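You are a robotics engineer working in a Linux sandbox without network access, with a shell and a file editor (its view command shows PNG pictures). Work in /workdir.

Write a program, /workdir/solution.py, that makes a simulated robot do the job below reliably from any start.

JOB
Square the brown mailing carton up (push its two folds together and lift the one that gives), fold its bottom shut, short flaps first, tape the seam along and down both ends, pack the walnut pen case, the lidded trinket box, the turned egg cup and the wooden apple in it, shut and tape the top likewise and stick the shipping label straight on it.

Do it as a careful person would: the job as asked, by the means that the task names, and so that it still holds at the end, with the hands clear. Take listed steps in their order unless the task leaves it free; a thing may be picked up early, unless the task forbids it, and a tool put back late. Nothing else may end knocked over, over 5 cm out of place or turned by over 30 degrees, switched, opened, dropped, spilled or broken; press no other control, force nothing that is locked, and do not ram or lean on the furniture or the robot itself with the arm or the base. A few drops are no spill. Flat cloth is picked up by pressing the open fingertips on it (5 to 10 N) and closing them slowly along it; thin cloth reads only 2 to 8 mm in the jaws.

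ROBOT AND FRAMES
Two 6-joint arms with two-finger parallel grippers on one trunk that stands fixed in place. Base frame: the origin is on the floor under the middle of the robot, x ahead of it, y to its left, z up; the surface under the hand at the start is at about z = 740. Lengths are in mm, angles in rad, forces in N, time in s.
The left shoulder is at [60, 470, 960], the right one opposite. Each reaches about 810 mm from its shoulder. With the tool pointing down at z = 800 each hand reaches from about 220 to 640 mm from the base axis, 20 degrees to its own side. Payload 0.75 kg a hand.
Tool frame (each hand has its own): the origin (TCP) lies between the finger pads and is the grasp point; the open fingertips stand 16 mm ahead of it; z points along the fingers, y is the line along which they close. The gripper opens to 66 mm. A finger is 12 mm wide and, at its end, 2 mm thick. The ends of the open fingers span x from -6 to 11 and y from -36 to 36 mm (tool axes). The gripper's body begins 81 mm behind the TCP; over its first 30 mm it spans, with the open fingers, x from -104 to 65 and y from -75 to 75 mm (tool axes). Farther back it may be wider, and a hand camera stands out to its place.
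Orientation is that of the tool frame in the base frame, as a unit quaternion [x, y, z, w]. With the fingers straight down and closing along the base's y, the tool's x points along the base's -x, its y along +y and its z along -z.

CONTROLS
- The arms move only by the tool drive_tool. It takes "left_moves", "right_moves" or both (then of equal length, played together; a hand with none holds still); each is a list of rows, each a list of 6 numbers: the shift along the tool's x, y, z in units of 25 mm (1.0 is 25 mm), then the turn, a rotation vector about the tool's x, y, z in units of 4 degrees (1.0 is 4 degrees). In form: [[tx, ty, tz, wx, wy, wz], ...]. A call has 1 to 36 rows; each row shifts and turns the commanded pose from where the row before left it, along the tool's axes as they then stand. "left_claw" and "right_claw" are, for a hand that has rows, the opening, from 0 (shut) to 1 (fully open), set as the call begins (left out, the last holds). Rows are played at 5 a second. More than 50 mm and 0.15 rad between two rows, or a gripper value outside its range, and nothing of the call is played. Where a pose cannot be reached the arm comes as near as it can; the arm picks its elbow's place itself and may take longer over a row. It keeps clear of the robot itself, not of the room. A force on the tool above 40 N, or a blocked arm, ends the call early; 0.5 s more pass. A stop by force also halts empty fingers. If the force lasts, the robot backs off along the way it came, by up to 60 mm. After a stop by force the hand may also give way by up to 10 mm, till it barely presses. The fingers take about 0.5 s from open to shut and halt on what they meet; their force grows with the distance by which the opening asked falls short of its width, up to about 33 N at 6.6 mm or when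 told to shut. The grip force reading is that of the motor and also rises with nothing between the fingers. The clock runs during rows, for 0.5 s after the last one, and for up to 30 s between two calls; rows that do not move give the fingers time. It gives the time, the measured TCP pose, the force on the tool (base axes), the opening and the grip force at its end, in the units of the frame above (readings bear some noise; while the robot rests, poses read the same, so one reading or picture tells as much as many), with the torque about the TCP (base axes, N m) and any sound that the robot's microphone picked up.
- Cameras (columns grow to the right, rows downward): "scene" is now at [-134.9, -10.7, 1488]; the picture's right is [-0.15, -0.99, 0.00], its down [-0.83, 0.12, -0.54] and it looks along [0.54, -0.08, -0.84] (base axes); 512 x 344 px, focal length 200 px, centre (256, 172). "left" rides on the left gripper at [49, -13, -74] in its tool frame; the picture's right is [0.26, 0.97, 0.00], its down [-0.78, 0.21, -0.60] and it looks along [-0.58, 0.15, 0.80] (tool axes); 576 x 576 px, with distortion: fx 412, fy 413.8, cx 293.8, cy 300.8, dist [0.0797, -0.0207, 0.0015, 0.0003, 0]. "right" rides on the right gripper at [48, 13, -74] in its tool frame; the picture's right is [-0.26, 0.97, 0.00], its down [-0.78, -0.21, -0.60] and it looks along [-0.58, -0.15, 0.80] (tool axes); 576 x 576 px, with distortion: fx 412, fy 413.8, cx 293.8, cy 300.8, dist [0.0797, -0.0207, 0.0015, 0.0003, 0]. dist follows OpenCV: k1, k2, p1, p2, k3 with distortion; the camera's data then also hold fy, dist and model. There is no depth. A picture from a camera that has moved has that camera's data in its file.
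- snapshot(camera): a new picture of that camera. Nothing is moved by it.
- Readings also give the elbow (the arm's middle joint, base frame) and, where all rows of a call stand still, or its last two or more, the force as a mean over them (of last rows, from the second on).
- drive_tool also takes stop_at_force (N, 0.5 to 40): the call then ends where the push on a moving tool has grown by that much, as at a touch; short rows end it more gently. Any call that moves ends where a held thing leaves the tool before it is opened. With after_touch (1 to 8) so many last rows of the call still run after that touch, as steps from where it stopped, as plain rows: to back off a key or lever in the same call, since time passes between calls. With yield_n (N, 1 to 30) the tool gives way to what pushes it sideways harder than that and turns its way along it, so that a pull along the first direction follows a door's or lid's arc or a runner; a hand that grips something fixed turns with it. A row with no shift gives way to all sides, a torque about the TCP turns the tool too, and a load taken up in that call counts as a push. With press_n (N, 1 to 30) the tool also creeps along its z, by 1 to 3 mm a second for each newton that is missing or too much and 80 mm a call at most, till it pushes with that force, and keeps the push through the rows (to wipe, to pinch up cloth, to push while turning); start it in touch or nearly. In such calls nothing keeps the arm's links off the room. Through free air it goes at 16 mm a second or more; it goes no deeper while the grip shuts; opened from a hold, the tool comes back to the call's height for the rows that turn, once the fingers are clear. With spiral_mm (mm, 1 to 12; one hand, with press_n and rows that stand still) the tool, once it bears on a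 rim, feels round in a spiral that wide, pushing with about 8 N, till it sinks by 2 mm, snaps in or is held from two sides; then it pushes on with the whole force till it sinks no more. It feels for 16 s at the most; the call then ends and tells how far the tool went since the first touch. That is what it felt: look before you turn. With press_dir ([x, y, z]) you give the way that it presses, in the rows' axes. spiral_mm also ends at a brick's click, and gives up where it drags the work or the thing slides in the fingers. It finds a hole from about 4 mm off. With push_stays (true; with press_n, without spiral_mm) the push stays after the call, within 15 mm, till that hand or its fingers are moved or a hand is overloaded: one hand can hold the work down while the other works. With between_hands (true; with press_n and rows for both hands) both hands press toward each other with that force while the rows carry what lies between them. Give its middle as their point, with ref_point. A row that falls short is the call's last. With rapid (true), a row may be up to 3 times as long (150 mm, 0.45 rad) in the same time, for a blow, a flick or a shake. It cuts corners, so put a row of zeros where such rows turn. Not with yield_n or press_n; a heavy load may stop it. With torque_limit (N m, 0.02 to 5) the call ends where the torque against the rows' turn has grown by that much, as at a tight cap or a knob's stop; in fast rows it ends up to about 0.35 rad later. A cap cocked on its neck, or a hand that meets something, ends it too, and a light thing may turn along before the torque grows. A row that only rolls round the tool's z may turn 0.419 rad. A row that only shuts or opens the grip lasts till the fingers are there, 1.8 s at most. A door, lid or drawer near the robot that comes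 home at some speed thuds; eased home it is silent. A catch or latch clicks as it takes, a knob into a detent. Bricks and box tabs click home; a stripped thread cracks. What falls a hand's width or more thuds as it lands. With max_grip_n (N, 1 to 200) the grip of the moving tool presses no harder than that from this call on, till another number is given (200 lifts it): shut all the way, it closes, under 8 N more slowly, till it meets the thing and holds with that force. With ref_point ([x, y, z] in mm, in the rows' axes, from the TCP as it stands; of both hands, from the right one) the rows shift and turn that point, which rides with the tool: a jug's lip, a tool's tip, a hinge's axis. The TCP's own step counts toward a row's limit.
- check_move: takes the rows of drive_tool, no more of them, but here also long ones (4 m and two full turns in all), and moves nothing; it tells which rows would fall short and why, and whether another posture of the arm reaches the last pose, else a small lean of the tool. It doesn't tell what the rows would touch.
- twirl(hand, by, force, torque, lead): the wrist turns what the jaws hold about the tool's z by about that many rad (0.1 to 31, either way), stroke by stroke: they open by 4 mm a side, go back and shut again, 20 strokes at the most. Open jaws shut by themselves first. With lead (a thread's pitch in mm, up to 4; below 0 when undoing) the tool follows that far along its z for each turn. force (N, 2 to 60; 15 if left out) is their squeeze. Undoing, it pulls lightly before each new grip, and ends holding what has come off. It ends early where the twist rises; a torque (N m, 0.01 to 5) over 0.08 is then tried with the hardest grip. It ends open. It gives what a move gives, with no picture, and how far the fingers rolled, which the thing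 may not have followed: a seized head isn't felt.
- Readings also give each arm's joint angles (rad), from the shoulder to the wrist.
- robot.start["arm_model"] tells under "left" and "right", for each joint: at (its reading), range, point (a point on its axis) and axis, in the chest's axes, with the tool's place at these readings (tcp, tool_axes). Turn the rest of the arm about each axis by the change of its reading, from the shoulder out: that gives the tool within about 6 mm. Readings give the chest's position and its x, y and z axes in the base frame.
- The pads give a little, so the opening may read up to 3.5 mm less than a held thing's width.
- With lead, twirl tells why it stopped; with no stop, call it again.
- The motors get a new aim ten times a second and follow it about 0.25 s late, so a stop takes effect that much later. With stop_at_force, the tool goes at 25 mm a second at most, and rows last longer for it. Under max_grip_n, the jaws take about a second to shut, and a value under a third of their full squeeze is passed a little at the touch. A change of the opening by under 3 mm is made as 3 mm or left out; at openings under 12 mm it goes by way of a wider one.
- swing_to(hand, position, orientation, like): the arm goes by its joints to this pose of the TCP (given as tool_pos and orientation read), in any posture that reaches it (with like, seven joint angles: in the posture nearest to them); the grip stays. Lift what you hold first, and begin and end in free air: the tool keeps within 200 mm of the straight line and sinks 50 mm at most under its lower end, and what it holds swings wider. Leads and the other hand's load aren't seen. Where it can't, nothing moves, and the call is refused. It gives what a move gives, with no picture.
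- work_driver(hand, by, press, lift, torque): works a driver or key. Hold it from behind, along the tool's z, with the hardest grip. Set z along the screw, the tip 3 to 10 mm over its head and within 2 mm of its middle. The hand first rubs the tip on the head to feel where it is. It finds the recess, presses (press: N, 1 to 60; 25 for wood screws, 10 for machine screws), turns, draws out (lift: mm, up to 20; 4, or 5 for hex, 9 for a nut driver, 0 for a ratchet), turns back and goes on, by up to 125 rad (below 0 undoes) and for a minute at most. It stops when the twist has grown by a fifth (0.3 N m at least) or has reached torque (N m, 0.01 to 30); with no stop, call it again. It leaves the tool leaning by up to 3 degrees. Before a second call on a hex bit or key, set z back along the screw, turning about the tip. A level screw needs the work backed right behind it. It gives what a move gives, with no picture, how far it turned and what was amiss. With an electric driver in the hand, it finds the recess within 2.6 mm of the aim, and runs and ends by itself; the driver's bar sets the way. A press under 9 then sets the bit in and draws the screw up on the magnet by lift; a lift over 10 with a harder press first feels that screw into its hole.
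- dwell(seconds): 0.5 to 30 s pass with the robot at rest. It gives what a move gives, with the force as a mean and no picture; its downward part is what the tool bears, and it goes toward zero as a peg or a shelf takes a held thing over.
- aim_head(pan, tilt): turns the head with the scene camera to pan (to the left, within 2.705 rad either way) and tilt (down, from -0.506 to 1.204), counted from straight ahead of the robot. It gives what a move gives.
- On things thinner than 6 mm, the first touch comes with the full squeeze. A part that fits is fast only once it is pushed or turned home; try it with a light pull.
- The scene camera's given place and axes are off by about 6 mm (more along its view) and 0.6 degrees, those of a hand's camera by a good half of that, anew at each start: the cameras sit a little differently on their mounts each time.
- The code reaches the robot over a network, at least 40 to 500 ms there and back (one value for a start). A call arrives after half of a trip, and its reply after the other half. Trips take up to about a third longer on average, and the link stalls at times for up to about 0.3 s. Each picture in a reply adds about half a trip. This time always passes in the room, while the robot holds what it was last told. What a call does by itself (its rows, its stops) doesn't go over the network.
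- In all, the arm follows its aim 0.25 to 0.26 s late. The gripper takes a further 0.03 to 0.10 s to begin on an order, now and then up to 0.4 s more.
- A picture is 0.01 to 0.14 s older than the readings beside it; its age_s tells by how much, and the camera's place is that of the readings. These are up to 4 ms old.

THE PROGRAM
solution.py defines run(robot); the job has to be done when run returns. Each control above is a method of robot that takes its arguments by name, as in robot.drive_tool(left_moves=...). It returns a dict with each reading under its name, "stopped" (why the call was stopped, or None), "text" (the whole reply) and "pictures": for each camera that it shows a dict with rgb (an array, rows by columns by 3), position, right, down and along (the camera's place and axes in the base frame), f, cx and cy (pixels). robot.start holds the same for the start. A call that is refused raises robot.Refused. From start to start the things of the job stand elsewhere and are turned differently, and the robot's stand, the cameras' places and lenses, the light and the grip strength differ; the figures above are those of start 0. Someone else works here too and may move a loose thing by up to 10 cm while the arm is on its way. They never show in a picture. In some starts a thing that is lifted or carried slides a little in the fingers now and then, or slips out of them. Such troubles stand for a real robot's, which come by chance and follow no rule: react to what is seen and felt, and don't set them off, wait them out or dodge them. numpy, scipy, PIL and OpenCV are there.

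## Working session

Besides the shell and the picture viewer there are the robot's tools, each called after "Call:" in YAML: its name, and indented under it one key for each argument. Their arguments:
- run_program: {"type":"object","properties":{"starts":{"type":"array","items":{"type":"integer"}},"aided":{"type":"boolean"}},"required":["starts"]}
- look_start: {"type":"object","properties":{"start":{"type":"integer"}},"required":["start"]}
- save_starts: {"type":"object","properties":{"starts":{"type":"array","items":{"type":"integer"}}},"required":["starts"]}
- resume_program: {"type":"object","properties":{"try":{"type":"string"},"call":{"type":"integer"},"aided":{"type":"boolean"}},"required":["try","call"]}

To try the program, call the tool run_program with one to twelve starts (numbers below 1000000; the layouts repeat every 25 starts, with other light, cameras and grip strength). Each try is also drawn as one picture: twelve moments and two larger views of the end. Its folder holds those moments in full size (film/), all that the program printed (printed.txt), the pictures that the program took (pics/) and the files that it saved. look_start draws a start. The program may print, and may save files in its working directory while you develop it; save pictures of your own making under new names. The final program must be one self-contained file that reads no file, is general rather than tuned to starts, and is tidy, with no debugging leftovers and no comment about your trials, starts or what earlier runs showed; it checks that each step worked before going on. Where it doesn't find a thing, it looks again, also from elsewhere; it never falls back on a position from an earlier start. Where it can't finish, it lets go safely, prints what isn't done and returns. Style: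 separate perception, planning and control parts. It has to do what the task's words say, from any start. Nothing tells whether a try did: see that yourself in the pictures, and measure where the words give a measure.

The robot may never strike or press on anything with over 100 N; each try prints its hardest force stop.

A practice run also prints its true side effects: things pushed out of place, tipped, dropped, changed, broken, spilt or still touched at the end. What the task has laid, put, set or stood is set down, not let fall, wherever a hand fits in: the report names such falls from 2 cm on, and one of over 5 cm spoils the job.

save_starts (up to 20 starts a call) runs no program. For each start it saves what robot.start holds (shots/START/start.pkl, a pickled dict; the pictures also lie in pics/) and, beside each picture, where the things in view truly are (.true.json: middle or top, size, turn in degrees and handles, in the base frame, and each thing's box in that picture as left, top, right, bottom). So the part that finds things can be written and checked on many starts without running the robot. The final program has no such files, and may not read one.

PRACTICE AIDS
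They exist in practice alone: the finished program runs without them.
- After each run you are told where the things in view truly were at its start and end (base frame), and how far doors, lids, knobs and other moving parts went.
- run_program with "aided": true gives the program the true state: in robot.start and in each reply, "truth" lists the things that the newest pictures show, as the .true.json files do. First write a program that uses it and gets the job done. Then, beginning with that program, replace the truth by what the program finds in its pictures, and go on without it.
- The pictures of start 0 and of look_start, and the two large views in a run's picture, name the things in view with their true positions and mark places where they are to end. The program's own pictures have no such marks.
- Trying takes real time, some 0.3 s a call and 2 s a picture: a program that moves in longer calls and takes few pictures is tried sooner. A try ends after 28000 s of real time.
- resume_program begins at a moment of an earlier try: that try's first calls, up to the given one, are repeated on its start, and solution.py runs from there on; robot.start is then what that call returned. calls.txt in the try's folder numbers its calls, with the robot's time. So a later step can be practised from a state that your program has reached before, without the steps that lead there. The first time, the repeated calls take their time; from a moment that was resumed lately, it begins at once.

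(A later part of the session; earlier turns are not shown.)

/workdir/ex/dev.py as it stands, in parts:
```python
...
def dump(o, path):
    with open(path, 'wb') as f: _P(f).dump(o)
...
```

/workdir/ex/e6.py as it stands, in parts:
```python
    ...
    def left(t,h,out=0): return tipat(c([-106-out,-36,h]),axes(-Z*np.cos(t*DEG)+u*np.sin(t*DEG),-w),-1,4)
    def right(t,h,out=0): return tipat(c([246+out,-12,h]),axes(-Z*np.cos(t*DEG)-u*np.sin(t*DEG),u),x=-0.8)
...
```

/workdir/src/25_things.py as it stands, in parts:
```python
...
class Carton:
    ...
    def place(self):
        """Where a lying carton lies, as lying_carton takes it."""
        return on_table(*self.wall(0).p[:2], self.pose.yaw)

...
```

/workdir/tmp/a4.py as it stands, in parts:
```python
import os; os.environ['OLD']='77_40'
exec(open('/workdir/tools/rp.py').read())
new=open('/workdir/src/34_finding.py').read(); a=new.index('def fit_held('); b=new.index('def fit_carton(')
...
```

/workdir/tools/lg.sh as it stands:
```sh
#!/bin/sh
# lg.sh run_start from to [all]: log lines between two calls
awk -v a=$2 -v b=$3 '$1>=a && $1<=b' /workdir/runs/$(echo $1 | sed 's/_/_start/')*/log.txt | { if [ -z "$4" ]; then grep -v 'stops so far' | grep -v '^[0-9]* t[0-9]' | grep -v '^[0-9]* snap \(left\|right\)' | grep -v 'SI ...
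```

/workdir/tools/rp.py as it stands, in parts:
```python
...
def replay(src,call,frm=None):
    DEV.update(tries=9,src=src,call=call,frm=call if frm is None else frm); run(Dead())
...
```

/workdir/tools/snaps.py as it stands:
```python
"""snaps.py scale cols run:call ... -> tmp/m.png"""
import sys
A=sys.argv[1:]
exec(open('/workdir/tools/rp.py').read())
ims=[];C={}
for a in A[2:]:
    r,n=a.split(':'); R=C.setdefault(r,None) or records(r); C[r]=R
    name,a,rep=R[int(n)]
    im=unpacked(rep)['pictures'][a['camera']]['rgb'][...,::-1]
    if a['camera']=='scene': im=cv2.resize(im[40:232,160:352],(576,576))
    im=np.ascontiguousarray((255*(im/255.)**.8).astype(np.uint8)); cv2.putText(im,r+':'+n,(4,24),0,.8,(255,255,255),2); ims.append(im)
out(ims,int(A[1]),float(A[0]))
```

Call:
run_program:
  starts: [29,42,45,46,48,49,32,47]
  aided: true

```text
start 29: the program ran to its end; ended at 1479 s after 957 calls; force stops 0; side effects: none; picture: runs/078_start29/film.png
truly, at the start (base frame, mm): brown mailing carton middle [405.0, -150.0, 742.0], turned -90.0 degrees; walnut pen case middle [667.0, -227.0, 753.0], turned -71.0 degrees; brown mailing carton inside top [360.0, -150.0, 813.0], turned -90.0 degrees; lidded trinket box middle [514.0, 12.0, 761.0], turned -66.0 degrees; turned egg cup middle [420.0, 12.0, 761.0], turned 89.0 degrees; wooden apple middle [360.0, 170.0, 760.0], turned -154.0 degrees; shipping label middle [598.0, 80.0, 815.0], turned -90.0 degrees; brown mailing carton back bottom flap middle [319.0, -290.0, 751.0], turned to 0.0 degrees (shut 90.0, open 0.0); brown mailing carton back wall middle [405.0, -290.0, 751.0], turned to 178.0 degrees (shut 90.0, open 0.0); brown mailing carton front bottom flap middle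 [319.0, -150.0, 742.0], turned to 0.0 degrees (shut 90.0, open 0.0); brown mailing carton left bottom flap middle [323.0, -115.0, 748.0], turned to 0.0 degrees (shut 90.0, open 0.0); brown mailing carton left wall middle [405.0, -115.0, 748.0], turned to 2.0 degrees (shut 90.0, open 0.0); brown mailing carton back top flap middle [491.0, -290.0, 751.0], turned to 0.0 degrees (shut 90.0, open 0.0); brown mailing carton left top flap middle [487.0, -115.0, 748.0], turned to 0.0 degrees (shut 90.0, open 0.0); brown mailing carton front top flap middle [491.0, -150.0, 742.0], turned to 0.0 degrees (shut 90.0, open 0.0); label feeder middle [631.0, 80.0, 777.0], turned -90.0 degrees
truly, at the end (base frame, mm): brown mailing carton middle [427.0, -34.0, 792.0], turned -49.0 degrees; shipping label middle [397.0, -60.0, 845.0], turned -139.0 degrees; red tape gun middle [437.0, -532.0, 769.0], turned 9.0 degrees
truly, parts that move: brown mailing carton back bottom flap turns from 90 (shut) to 0 (open) degrees: 0 at the start, -3.1 to 90.3 on the way, 90 at the end; brown mailing carton back wall turns from 90 (shut) to 0 (open) degrees: 178 at the start, 45 to 178 on the way, 89.3 at the end; brown mailing carton front bottom flap turns from 90 (shut) to 0 (open) degrees: 0 at the start, -3.9 to 90.3 on the way, 90 at the end; brown mailing carton left bottom flap turns from 90 (shut) to 0 (open) degrees: 0 at the start, -0.2 to 93.6 on the way, 89.7 at the end; brown mailing carton left wall turns from 90 (shut) to 0 (open) degrees: 2 at the start, 2 to 135 on the way, 90.7 at the end; brown mailing carton back top flap turns from 90 (shut) to 0 (open) degrees: 0 at the start, -125.3 to 90.3 on the way, 90.2 at the end; brown mailing carton left top flap turns from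 90 (shut) to 0 (open) degrees: 0 at the start, 0 to 95.3 on the way, 89.9 at the end; brown mailing carton front top flap turns from 90 (shut) to 0 (open) degrees: 0 at the start, -115.5 to 90.3 on the way, 90.3 at the end
ended at call 957

start 42: the program ran to its end; ended at 1824 s after 958 calls; force stops 0; side effects: none; picture: runs/078_start42/film.png
truly, at the start (base frame, mm): brown mailing carton middle [425.0, -132.0, 742.0], turned -93.0 degrees; walnut pen case middle [590.0, -140.0, 753.0], turned 91.0 degrees; brown mailing carton inside top [380.0, -129.0, 813.0], turned -93.0 degrees; lidded trinket box middle [410.0, 57.0, 761.0], turned -61.0 degrees; turned egg cup middle [675.0, -163.0, 761.0], turned -79.0 degrees; wooden apple middle [311.0, 50.0, 760.0], turned -69.0 degrees; shipping label middle [618.0, 109.0, 815.0], turned -107.0 degrees; brown mailing carton back bottom flap middle [330.0, -266.0, 751.0], turned to 0.0 degrees (shut 90.0, open 0.0); brown mailing carton back wall middle [416.0, -272.0, 751.0], turned to 178.0 degrees (shut 90.0, open 0.0); brown mailing carton front bottom flap middle [339.0, -127.0, 742.0], turned to 0.0 degrees (shut 90.0, open 0.0); brown mailing carton left bottom flap middle [345.0, -92.0, 748.0], turned to 0.0 degrees (shut 90.0, open 0.0); brown mailing carton left wall middle [427.0, -97.0, 748.0], turned to 2.0 degrees (shut 90.0, open 0.0); brown mailing carton back top flap middle [502.0, -277.0, 751.0], turned to 0.0 degrees (shut 90.0, open 0.0); brown mailing carton front top flap middle [511.0, -137.0, 742.0], turned to 0.0 degrees (shut 90.0, open 0.0); brown mailing carton left top flap middle [509.0, -102.0, 748.0], turned to 0.0 degrees (shut 90.0, open 0.0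); red tape gun middle [493.0, -553.0, 769.0], turned 10.0 degrees
truly, at the end (base frame, mm): brown mailing carton middle [431.0, -33.0, 792.0], turned -50.0 degrees; shipping label middle [407.0, -55.0, 845.0], turned -139.0 degrees
truly, parts that move: brown mailing carton back bottom flap turns from 90 (shut) to 0 (open) degrees: 0 at the start, -1.6 to 90.3 on the way, 90.1 at the end; brown mailing carton back wall turns from 90 (shut) to 0 (open) degrees: 178 at the start, 45 to 178 on the way, 89.9 at the end; brown mailing carton front bottom flap turns from 90 (shut) to 0 (open) degrees: 0 at the start, -2.5 to 90.3 on the way, 90 at the end; brown mailing carton left bottom flap turns from 90 (shut) to 0 (open) degrees: 0 at the start, -0.1 to 95.2 on the way, 89.7 at the end; brown mailing carton left wall turns from 90 (shut) to 0 (open) degrees: 2 at the start, 2 to 135 on the way, 90.1 at the end; brown mailing carton back top flap turns from 90 (shut) to 0 (open) degrees: 0 at the start, -124.5 to 90.3 on the way, 90.2 at the end; brown mailing carton front top flap turns from 90 (shut) to 0 (open) degrees: 0 at the start, -116.7 to 90.3 on the way, 90.2 at the end; brown mailing carton left top flap turns from 90 (shut) to 0 (open) degrees: 0 at the start, 0 to 94.2 on the way, 89.8 at the end
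ended at call 958

start 45: the program ran to its end; ended at 1648 s after 1007 calls; force stops 0; side effects: none; picture: runs/078_start45/film.png
truly, at the start (base frame, mm): brown mailing carton middle [405.0, -150.0, 742.0], turned -90.0 degrees; walnut pen case middle [635.0, -234.0, 753.0], turned 50.0 degrees; brown mailing carton inside top [360.0, -150.0, 813.0], turned -90.0 degrees; lidded trinket box middle [581.0, -46.0, 761.0], turned -99.0 degrees; turned egg cup middle [515.0, 40.0, 761.0], turned 63.0 degrees; wooden apple middle [346.0, 152.0, 760.0], turned 65.0 degrees; shipping label middle [598.0, 80.0, 815.0], turned -90.0 degrees; brown mailing carton left bottom flap middle [323.0, -115.0, 748.0], turned to 0.0 degrees (shut 90.0, open 0.0); brown mailing carton front bottom flap middle [319.0, -150.0, 742.0], turned to 0.0 degrees (shut 90.0, open 0.0); brown mailing carton back bottom flap middle [319.0, -290.0, 751.0], turned to 0.0 degrees (shut 90.0, open 0.0); brown mailing carton left wall middle [405.0, -115.0, 748.0], turned to 2.0 degrees (shut 90.0, open 0.0); brown mailing carton back wall middle [405.0, -290.0, 751.0], turned to 178.0 degrees (shut 90.0, open 0.0); label feeder middle [631.0, 80.0, 777.0], turned -90.0 degrees; brown mailing carton left top flap middle [487.0, -115.0, 748.0], turned to 0.0 degrees (shut 90.0, open 0.0); brown mailing carton front top flap middle [491.0, -150.0, 742.0], turned to 0.0 degrees (shut 90.0, open 0.0); brown mailing carton back top flap middle [491.0, -290.0, 751.0], turned to 0.0 degrees (shut 90.0, open 0.0)
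truly, at the end (base frame, mm): brown mailing carton middle [436.0, -37.0, 792.0], turned -49.0 degrees; shipping label middle [410.0, -62.0, 845.0], turned -139.0 degrees; red tape gun middle [440.0, -529.0, 769.0], turned 9.0 degrees
truly, parts that move: brown mailing carton left bottom flap turns from 90 (shut) to 0 (open) degrees: 0 at the start, 0 to 93 on the way, 89.7 at the end; brown mailing carton front bottom flap turns from 90 (shut) to 0 (open) degrees: 0 at the start, 0 to 90.3 on the way, 90 at the end; brown mailing carton back bottom flap turns from 90 (shut) to 0 (open) degrees: 0 at the start, 0 to 90.3 on the way, 90 at the end; brown mailing carton left wall turns from 90 (shut) to 0 (open) degrees: 2 at the start, 2 to 135 on the way, 90.7 at the end; brown mailing carton back wall turns from 90 (shut) to 0 (open) degrees: 178 at the start, 45 to 178 on the way, 89.3 at the end; brown mailing carton left top flap turns from 90 (shut) to 0 (open) degrees: 0 at the start, 0 to 95.7 on the way, 89.9 at the end; brown mailing carton front top flap turns from 90 (shut) to 0 (open) degrees: 0 at the start, -114.6 to 90.3 on the way, 90.2 at the end; brown mailing carton back top flap turns from 90 (shut) to 0 (open) degrees: 0 at the start, -125.2 to 90.3 on the way, 90.2 at the end
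Trouble with the step 'make room': a move was stopped (stopped in row 3 (right hand): the held thing left the tool; the commanded pose is now the measured one).
failed at call 105
ended at call 1007

start 46: the program ran to its end; ended at 1740 s after 959 calls; force stops 0; side effects: none; picture: runs/078_start46/film.png
truly, at the start (base frame, mm): brown mailing carton middle [389.0, -126.0, 742.0], turned -97.0 degrees; walnut pen case middle [647.0, -152.0, 753.0], turned 98.0 degrees; brown mailing carton inside top [345.0, -120.0, 813.0], turned -97.0 degrees; lidded trinket box middle [571.0, -29.0, 761.0], turned 96.0 degrees; turned egg cup middle [447.0, 32.0, 761.0], turned 132.0 degrees; wooden apple middle [311.0, 122.0, 760.0], turned -156.0 degrees; shipping label middle [643.0, 98.0, 815.0], turned -105.0 degrees; brown mailing carton left bottom flap middle [311.0, -81.0, 748.0], turned to 0.0 degrees (shut 90.0, open 0.0); brown mailing carton left wall middle [393.0, -91.0, 748.0], turned to 2.0 degrees (shut 90.0, open 0.0); brown mailing carton front bottom flap middle [303.0, -115.0, 742.0], turned to 0.0 degrees (shut 90.0, open 0.0); brown mailing carton back bottom flap middle [285.0, -254.0, 751.0], turned to 0.0 degrees (shut 90.0, open 0.0); brown mailing carton back wall middle [371.0, -265.0, 751.0], turned to 178.0 degrees (shut 90.0, open 0.0); brown mailing carton left top flap middle [475.0, -101.0, 748.0], turned to 0.0 degrees (shut 90.0, open 0.0); brown mailing carton front top flap middle [474.0, -137.0, 742.0], turned to 0.0 degrees (shut 90.0, open 0.0); brown mailing carton back top flap middle [457.0, -276.0, 751.0], turned to 0.0 degrees (shut 90.0, open 0.0); label feeder middle [675.0, 89.0, 777.0],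 turned -105.0 degrees
truly, at the end (base frame, mm): brown mailing carton middle [433.0, -37.0, 792.0], turned -50.0 degrees; shipping label middle [405.0, -66.0, 845.0], turned -139.0 degrees
truly, parts that move: brown mailing carton left bottom flap turns from 90 (shut) to 0 (open) degrees: 0 at the start, 0 to 92.2 on the way, 89.7 at the end; brown mailing carton left wall turns from 90 (shut) to 0 (open) degrees: 2 at the start, 2 to 135 on the way, 89.9 at the end; brown mailing carton front bottom flap turns from 90 (shut) to 0 (open) degrees: 0 at the start, 0 to 90.3 on the way, 90 at the end; brown mailing carton back bottom flap turns from 90 (shut) to 0 (open) degrees: 0 at the start, 0 to 90.3 on the way, 90.1 at the end; brown mailing carton back wall turns from 90 (shut) to 0 (open) degrees: 178 at the start, 45 to 178 on the way, 90.1 at the end; brown mailing carton left top flap turns from 90 (shut) to 0 (open) degrees: 0 at the start, 0 to 94.3 on the way, 89.9 at the end; brown mailing carton front top flap turns from 90 (shut) to 0 (open) degrees: 0 at the start, -114.7 to 90.3 on the way, 90.3 at the end; brown mailing carton back top flap turns from 90 (shut) to 0 (open) degrees: 0 at the start, -126.6 to 90.4 on the way, 90.2 at the end
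ended at call 959

start 48: the program ran to its end; ended at 1565 s after 994 calls; force stops 0; side effects: none; picture: runs/078_start48/film.png
truly, at the start (base frame, mm): brown mailing carton middle [400.0, -140.0, 742.0], turned -101.0 degrees; walnut pen case middle [620.0, -290.0, 753.0], turned -16.0 degrees; brown mailing carton inside top [356.0, -131.0, 813.0], turned -101.0 degrees; lidded trinket box middle [632.0, -124.0, 761.0], turned -3.0 degrees; turned egg cup middle [409.0, 117.0, 761.0], turned -37.0 degrees; wooden apple middle [458.0, 30.0, 760.0], turned -166.0 degrees; shipping label middle [586.0, 14.0, 815.0], turned -82.0 degrees; brown mailing carton back wall middle [373.0, -277.0, 751.0], turned to 178.0 degrees (shut 90.0, open 0.0); brown mailing carton back bottom flap middle [288.0, -260.0, 751.0], turned to 0.0 degrees (shut 90.0, open 0.0); brown mailing carton back top flap middle [457.0, -294.0, 751.0], turned to 0.0 degrees (shut 90.0, open 0.0); brown mailing carton front bottom flap middle [315.0, -123.0, 742.0], turned to 0.0 degrees (shut 90.0, open 0.0); brown mailing carton left wall middle [406.0, -105.0, 748.0], turned to 2.0 degrees (shut 90.0, open 0.0); brown mailing carton left bottom flap middle [326.0, -89.0, 748.0], turned to 0.0 degrees (shut 90.0, open 0.0); brown mailing carton front top flap middle [484.0, -156.0, 742.0], turned to 0.0 degrees (shut 90.0, open 0.0); red tape gun middle [434.0, -484.0, 769.0], turned 6.0 degrees; brown mailing carton left top flap middle [487.0, -121.0, 748.0], turned to 0.0 degrees (shut 90.0, open 0.0)
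truly, at the end (base frame, mm): brown mailing carton middle [433.0, -24.0, 792.0], turned -47.0 degrees; shipping label middle [406.0, -49.0, 845.0], turned -137.0 degrees; red tape gun middle [438.0, -485.0, 769.0], turned 5.0 degrees
truly, parts that move: brown mailing carton back wall turns from 90 (shut) to 0 (open) degrees: 178 at the start, 45 to 178 on the way, 89.8 at the end; brown mailing carton back bottom flap turns from 90 (shut) to 0 (open) degrees: 0 at the start, -1.6 to 90.3 on the way, 90 at the end; brown mailing carton back top flap turns from 90 (shut) to 0 (open) degrees: 0 at the start, -123.1 to 90.3 on the way, 90.2 at the end; brown mailing carton front bottom flap turns from 90 (shut) to 0 (open) degrees: 0 at the start, -4.7 to 90.3 on the way, 90 at the end; brown mailing carton left wall turns from 90 (shut) to 0 (open) degrees: 2 at the start, 2 to 135 on the way, 90.2 at the end; brown mailing carton left bottom flap turns from 90 (shut) to 0 (open) degrees: 0 at the start, -0.2 to 91.4 on the way, 89.7 at the end; brown mailing carton front top flap turns from 90 (shut) to 0 (open) degrees: 0 at the start, -115.7 to 90.3 on the way, 90.2 at the end; brown mailing carton left top flap turns from 90 (shut) to 0 (open) degrees: 0 at the start, 0 to 94.9 on the way, 89.9 at the end
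Trouble with the step 'pack the egg cup': the egg cup has been moved.
failed at call 624
ended at call 994

start 49: the program ran to its end; ended at 1783 s after 973 calls; force stops 0; side effects: none; picture: runs/078_start49/film.png
truly, at the start (base frame, mm): brown mailing carton middle [405.0, -150.0, 742.0], turned -90.0 degrees; walnut pen case middle [633.0, -77.0, 753.0], turned 52.0 degrees; brown mailing carton inside top [360.0, -150.0, 813.0], turned -90.0 degrees; lidded trinket box middle [394.0, 9.0, 761.0], turned 79.0 degrees; turned egg cup middle [520.0, 84.0, 761.0], turned -163.0 degrees; wooden apple middle [394.0, 119.0, 760.0], turned 101.0 degrees; shipping label middle [598.0, 80.0, 815.0], turned -90.0 degrees; brown mailing carton back bottom flap middle [319.0, -290.0, 751.0], turned to 0.0 degrees (shut 90.0, open 0.0); brown mailing carton back wall middle [405.0, -290.0, 751.0], turned to 178.0 degrees (shut 90.0, open 0.0); brown mailing carton front bottom flap middle [319.0, -150.0, 742.0], turned to 0.0 degrees (shut 90.0, open 0.0); brown mailing carton left bottom flap middle [323.0, -115.0, 748.0], turned to 0.0 degrees (shut 90.0, open 0.0); brown mailing carton left wall middle [405.0, -115.0, 748.0], turned to 2.0 degrees (shut 90.0, open 0.0); brown mailing carton back top flap middle [491.0, -290.0, 751.0], turned to 0.0 degrees (shut 90.0, open 0.0); brown mailing carton front top flap middle [491.0, -150.0, 742.0], turned to 0.0 degrees (shut 90.0, open 0.0); brown mailing carton left top flap middle [487.0, -115.0, 748.0], turned to 0.0 degrees (shut 90.0, open 0.0); label feeder middle [631.0, 80.0, 777.0], turned -90.0 degrees
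truly, at the end (base frame, mm): brown mailing carton middle [433.0, -37.0, 792.0], turned -49.0 degrees; shipping label middle [406.0, -63.0, 845.0], turned -138.0 degrees; red tape gun middle [439.0, -533.0, 769.0], turned 10.0 degrees
truly, parts that move: brown mailing carton back bottom flap turns from 90 (shut) to 0 (open) degrees: 0 at the start, -0.3 to 90.3 on the way, 90.1 at the end; brown mailing carton back wall turns from 90 (shut) to 0 (open) degrees: 178 at the start, 45 to 178 on the way, 90.1 at the end; brown mailing carton front bottom flap turns from 90 (shut) to 0 (open) degrees: 0 at the start, -0.5 to 90.3 on the way, 90 at the end; brown mailing carton left bottom flap turns from 90 (shut) to 0 (open) degrees: 0 at the start, 0 to 93.2 on the way, 89.8 at the end; brown mailing carton left wall turns from 90 (shut) to 0 (open) degrees: 2 at the start, 2 to 135 on the way, 89.9 at the end; brown mailing carton back top flap turns from 90 (shut) to 0 (open) degrees: 0 at the start, -121.9 to 90.3 on the way, 90.2 at the end; brown mailing carton front top flap turns from 90 (shut) to 0 (open) degrees: 0 at the start, -117.6 to 90.3 on the way, 90.2 at the end; brown mailing carton left top flap turns from 90 (shut) to 0 (open) degrees: 0 at the start, 0 to 94.4 on the way, 89.9 at the end
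ended at call 973

start 32: the program ran to its end; ended at 1679 s after 1024 calls; force stops 0; side effects: none; picture: runs/078_start32/film.png
truly, at the start (base frame, mm): brown mailing carton middle [392.0, -262.0, 742.0], turned -94.0 degrees; walnut pen case middle [596.0, -255.0, 753.0], turned -87.0 degrees; brown mailing carton inside top [348.0, -258.0, 813.0], turned -94.0 degrees; lidded trinket box middle [382.0, 24.0, 761.0], turned 18.0 degrees; turned egg cup middle [281.0, -94.0, 761.0], turned 19.0 degrees; wooden apple middle [401.0, -84.0, 760.0], turned -66.0 degrees; shipping label middle [554.0, -49.0, 815.0], turned -83.0 degrees; brown mailing carton back wall middle [383.0, -401.0, 751.0], turned to 178.0 degrees (shut 90.0, open 0.0); brown mailing carton back bottom flap middle [297.0, -395.0, 751.0], turned to 0.0 degrees (shut 90.0, open 0.0); brown mailing carton back top flap middle [469.0, -407.0, 751.0], turned to 0.0 degrees (shut 90.0, open 0.0); brown mailing carton front bottom flap middle [306.0, -256.0, 742.0], turned to 0.0 degrees (shut 90.0, open 0.0); brown mailing carton left wall middle [395.0, -227.0, 748.0], turned to 2.0 degrees (shut 90.0, open 0.0); brown mailing carton left bottom flap middle [313.0, -221.0, 748.0], turned to 0.0 degrees (shut 90.0, open 0.0); brown mailing carton front top flap middle [479.0, -267.0, 742.0], turned to 0.0 degrees (shut 90.0, open 0.0); brown mailing carton left top flap middle [477.0, -232.0, 748.0], turned to 0.0 degrees (shut 90.0, open 0.0); label feeder middle [587.0, -45.0, 777.0], turned -83.0 degrees
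truly, at the end (base frame, mm): brown mailing carton middle [441.0, -32.0, 792.0], turned -47.0 degrees; shipping label middle [412.0, -64.0, 845.0], turned -138.0 degrees
truly, parts that move: brown mailing carton back wall turns from 90 (shut) to 0 (open) degrees: 178 at the start, 45 to 178 on the way, 89.8 at the end; brown mailing carton back bottom flap turns from 90 (shut) to 0 (open) degrees: 0 at the start, 0 to 90.2 on the way, 89.9 at the end; brown mailing carton back top flap turns from 90 (shut) to 0 (open) degrees: 0 at the start, -103.5 to 90.4 on the way, 90.2 at the end; brown mailing carton front bottom flap turns from 90 (shut) to 0 (open) degrees: 0 at the start, -0.1 to 90.3 on the way, 90 at the end; brown mailing carton left wall turns from 90 (shut) to 0 (open) degrees: 2 at the start, 2 to 135 on the way, 90.2 at the end; brown mailing carton left bottom flap turns from 90 (shut) to 0 (open) degrees: 0 at the start, 0 to 91.8 on the way, 89.7 at the end; brown mailing carton front top flap turns from 90 (shut) to 0 (open) degrees: 0 at the start, -106.4 to 90.3 on the way, 90.2 at the end; brown mailing carton left top flap turns from 90 (shut) to 0 (open) degrees: 0 at the start, -0.7 to 103.7 on the way, 89.9 at the end
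Trouble with the step 'spread the flaps': the flaps don't stay spread.
failed at call 554
ended at call 1024

start 47: the program ran to its end; ended at 295 s after 78 calls; force stops 0; side effects: none; picture: runs/078_start47/film.png
truly, at the start (base frame, mm): brown mailing carton middle [319.0, -112.0, 742.0], turned -89.0 degrees; walnut pen case middle [560.0, -150.0, 753.0], turned -64.0 degrees; brown mailing carton inside top [274.0, -113.0, 813.0], turned -89.0 degrees; lidded trinket box middle [290.0, 137.0, 761.0], turned -1.0 degrees; turned egg cup middle [313.0, 62.0, 761.0], turned 44.0 degrees; wooden apple middle [529.0, -15.0, 760.0], turned 80.0 degrees; shipping label middle [458.0, 116.0, 815.0], turned -59.0 degrees; label feeder middle [486.0, 133.0, 777.0], turned -59.0 degrees; brown mailing carton back wall middle [322.0, -252.0, 751.0], turned to 178.0 degrees (shut 90.0, open 0.0); brown mailing carton back bottom flap middle [235.0, -254.0, 751.0], turned to 0.0 degrees (shut 90.0, open 0.0); brown mailing carton left wall middle [318.0, -77.0, 748.0], turned to 2.0 degrees (shut 90.0, open 0.0); brown mailing carton back top flap middle [408.0, -250.0, 751.0], turned to 0.0 degrees (shut 90.0, open 0.0); brown mailing carton left bottom flap middle [236.0, -79.0, 748.0], turned to 0.0 degrees (shut 90.0, open 0.0); brown mailing carton front top flap middle [405.0, -110.0, 742.0], turned to 0.0 degrees (shut 90.0, open 0.0); brown mailing carton left top flap middle [400.0, -75.0, 748.0], turned to 0.0 degrees (shut 90.0, open 0.0); red tape gun middle [411.0, -436.0, 769.0], turned 21.0 degrees
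truly, at the end (base frame, mm): brown mailing carton middle [319.0, -112.0, 742.0], turned -89.0 degrees; walnut pen case middle [560.0, -150.0, 753.0], turned -64.0 degrees; brown mailing carton inside top [274.0, -113.0, 813.0], turned -89.0 degrees; lidded trinket box middle [290.0, 137.0, 761.0], turned -1.0 degrees; turned egg cup middle [313.0, 62.0, 761.0], turned 44.0 degrees; wooden apple middle [529.0, -15.0, 760.0], turned 80.0 degrees; shipping label middle [458.0, 116.0, 815.0], turned -59.0 degrees; red tape gun middle [411.0, -436.0, 769.0], turned 21.0 degrees
truly, parts that move: brown mailing carton back wall turns from 90 (shut) to 0 (open) degrees: 178 at the start, 178 to 178 on the way, 178 at the end; brown mailing carton back bottom flap turns from 90 (shut) to 0 (open) degrees: 0 at the start, 0 to 0 on the way, 0 at the end; brown mailing carton left wall turns from 90 (shut) to 0 (open) degrees: 2 at the start, 2 to 2 on the way, 2 at the end; brown mailing carton back top flap turns from 90 (shut) to 0 (open) degrees: 0 at the start, 0 to 0 on the way, 0 at the end; brown mailing carton left bottom flap turns from 90 (shut) to 0 (open) degrees: 0 at the start, 0 to 0 on the way, 0 at the end; brown mailing carton front top flap turns from 90 (shut) to 0 (open) degrees: 0 at the start, 0 to 0 on the way, 0 at the end; brown mailing carton left top flap turns from 90 (shut) to 0 (open) degrees: 0 at the start, 0 to 0 on the way, 0 at the end; brown mailing carton front bottom flap turns from 90 (shut) to 0 (open) degrees: 0 at the start, 0 to 0 on the way, 0 at the end
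Trouble with the step 'make room': there is no place to square the carton up.
failed at call 46
Trouble with the step 'make room': there is no place to square the carton up.
failed at call 52
Trouble with the step 'make room': there is no place to square the carton up.
failed at call 58
Trouble with the step 'make room': there is no place to square the carton up.
failed at call 64
Trouble with the step 'make room': there is no place to square the carton up.
failed at call 70
Trouble with the step 'make room': there is no place to square the carton up.
failed at call 76
Not done from make room call 78
```

```bash
cd /workdir; cp -r src tmp/src_078; W=170 tools/lg.sh 078_47 30 47 'SIGHT\|WORKPLACE\|CAL \|TRACK' | cut -c1-200 | tail -14; W=170 tools/lg.sh 077_47 30 47 'SIGHT\|WORKPLACE\|TRACK' | cut -c1-170 | tail -8; cat > tmp/a5.py <<'E'
exec(open('/workdir/tools/rp.py').read())
replay('78_47',46,40)
c=JOB.cell
import pickle; pickle.dump((c.left.arm.errors,c.right.arm.errors,{k:(*v.p[:2],v.yaw) for k,v in c.things.items()},(*c.carton.place.p[:2],c.carton.place.yaw),c.table),open('/workdir/tmp/s47.pkl','wb'))
E
python3 tmp/a5.py | tail -3
```

```text
42 SIGHT tape gun None True [ 409.3 -435.6] 21 err [-1.3 4.2] -0.1 age 0 0.3s
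42 SIGHT label None True [451.7 109.3] 31 err [-5.8 -2.9] 0.2 age 0 0.5s
42 SIGHT trinket box None True [287.8 130. ] 0 err [-1.8 -3.2] 0.0 age 0 0.1s
42 SIGHT apple None True [527.5 -19. ] 0 err [-1.1 -0.2] 0.0 age 0 0.1s
42 SIGHT pen case None True [ 554.8 -154.2] -64 err [-4.8 -0.4] 0.3 age 0 0.5s
42 SIGHT egg cup None True [309. 55.6] 0 err [-3.5 -2.7] 0.0 age 0 0.1s
45 TRACK track_lean:2506<make_room:3053 [ 320.3 -186. 745.9] yaw -88.8 lean 2.0 [0. 0. 0. 0.] err [ 0.3 -0.3 -0.3] spread 0.0 yaw 0.2 0.2s
46 SIGHT tape gun None True [ 409.3 -435.5] 21 err [-1.2 4.3] -0.1 age 0 0.0s
46 SIGHT label None True [451.8 109.3] 31 err [-5.8 -3. ] 0.1 age 0 0.0s
46 SIGHT trinket box None True [287.8 130. ] 0 err [-1.8 -3.2] 0.0 age 0 0.0s
46 SIGHT apple None True [527.4 -18.9] 0 err [-1.1 -0.1] 0.0 age 0 0.0s
46 SIGHT pen case None True [ 554.9 -154.1] -64 err [-4.6 -0.3] 0.3 age 0 0.0s
46 SIGHT egg cup None True [309. 55.5] 0 err [-3.6 -2.7] 0.0 age 0 0.0s
46 WORKPLACE there is no place to square the carton up 59.9s
45 TRACK track_lean:2481<make_room:3024 [ 319.8 -185.4 745.9] yaw -88.8 lean 2.0 [0. 0. 0. 0.] err [ 0.2 -0.1 -0.3] spread 0.0 yaw 0.3 0.3s
46 SIGHT tape gun None True [ 409.5 -434.9] 21 err [-0.5 4.5] -0.0 age 0 0.0s
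46 SIGHT label None True [451.3 109.6] 30 err [-5.9 -3. ] -1.2 age 0 0.0s
46 SIGHT trinket box None True [288.1 130.1] 0 err [-1.1 -3.6] 0.0 age 0 0.0s
46 SIGHT apple None True [527.8 -18.2] 0 err [-0.4 0.2] 0.0 age 0 0.0s
46 SIGHT pen case None True [ 555.4 -153.6] -64 err [-3.7 -0.2] 0.2 age 0 0.0s
46 SIGHT egg cup None True [308.3 56. ] 0 err [-3.9 -2.7] 0.0 age 0 0.0s
46 WORKPLACE ([(([ 390., -170.]), -89)], ['tape gun', 'trinket box', 'apple', 'pen case', 'egg cup']) 65.9s
Trouble with the step 'make room': there is no place to square the carton up.
failed at call 46
ended at call 46
```

```bash
cd /workdir && python3 tools/snaps.py 1.6 1 78_47:45 2>&1 | tail -1; W=170 tools/lg.sh 078_47 40 46 'snap' | tail -3
```

```text
44 snap left 
45 snap right 
46 snap scene 
```

```bash
cd /workdir && wc -l src/* && cat tools/pure.py
```

```text
   117 src/10_geometry.py
   110 src/20_arm.py
   177 src/25_things.py
   209 src/30_camera.py
   116 src/32_calibration.py
   183 src/34_finding.py
    94 src/40_paths.py
   181 src/42_routes.py
   192 src/44_poses.py
   420 src/46_planner.py
   262 src/50_control.py
   204 src/60_cell.py
   214 src/62_handling.py
   282 src/64_carton.py
   251 src/66_taping.py
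   121 src/70_job.py
  3133 total
"""exec this for the pure source"""
import glob
exec(compile(''.join(open(f).read() for f in sorted(glob.glob('/workdir/src/*.py'))),'/workdir/solution.py','exec'))
_print=print
```

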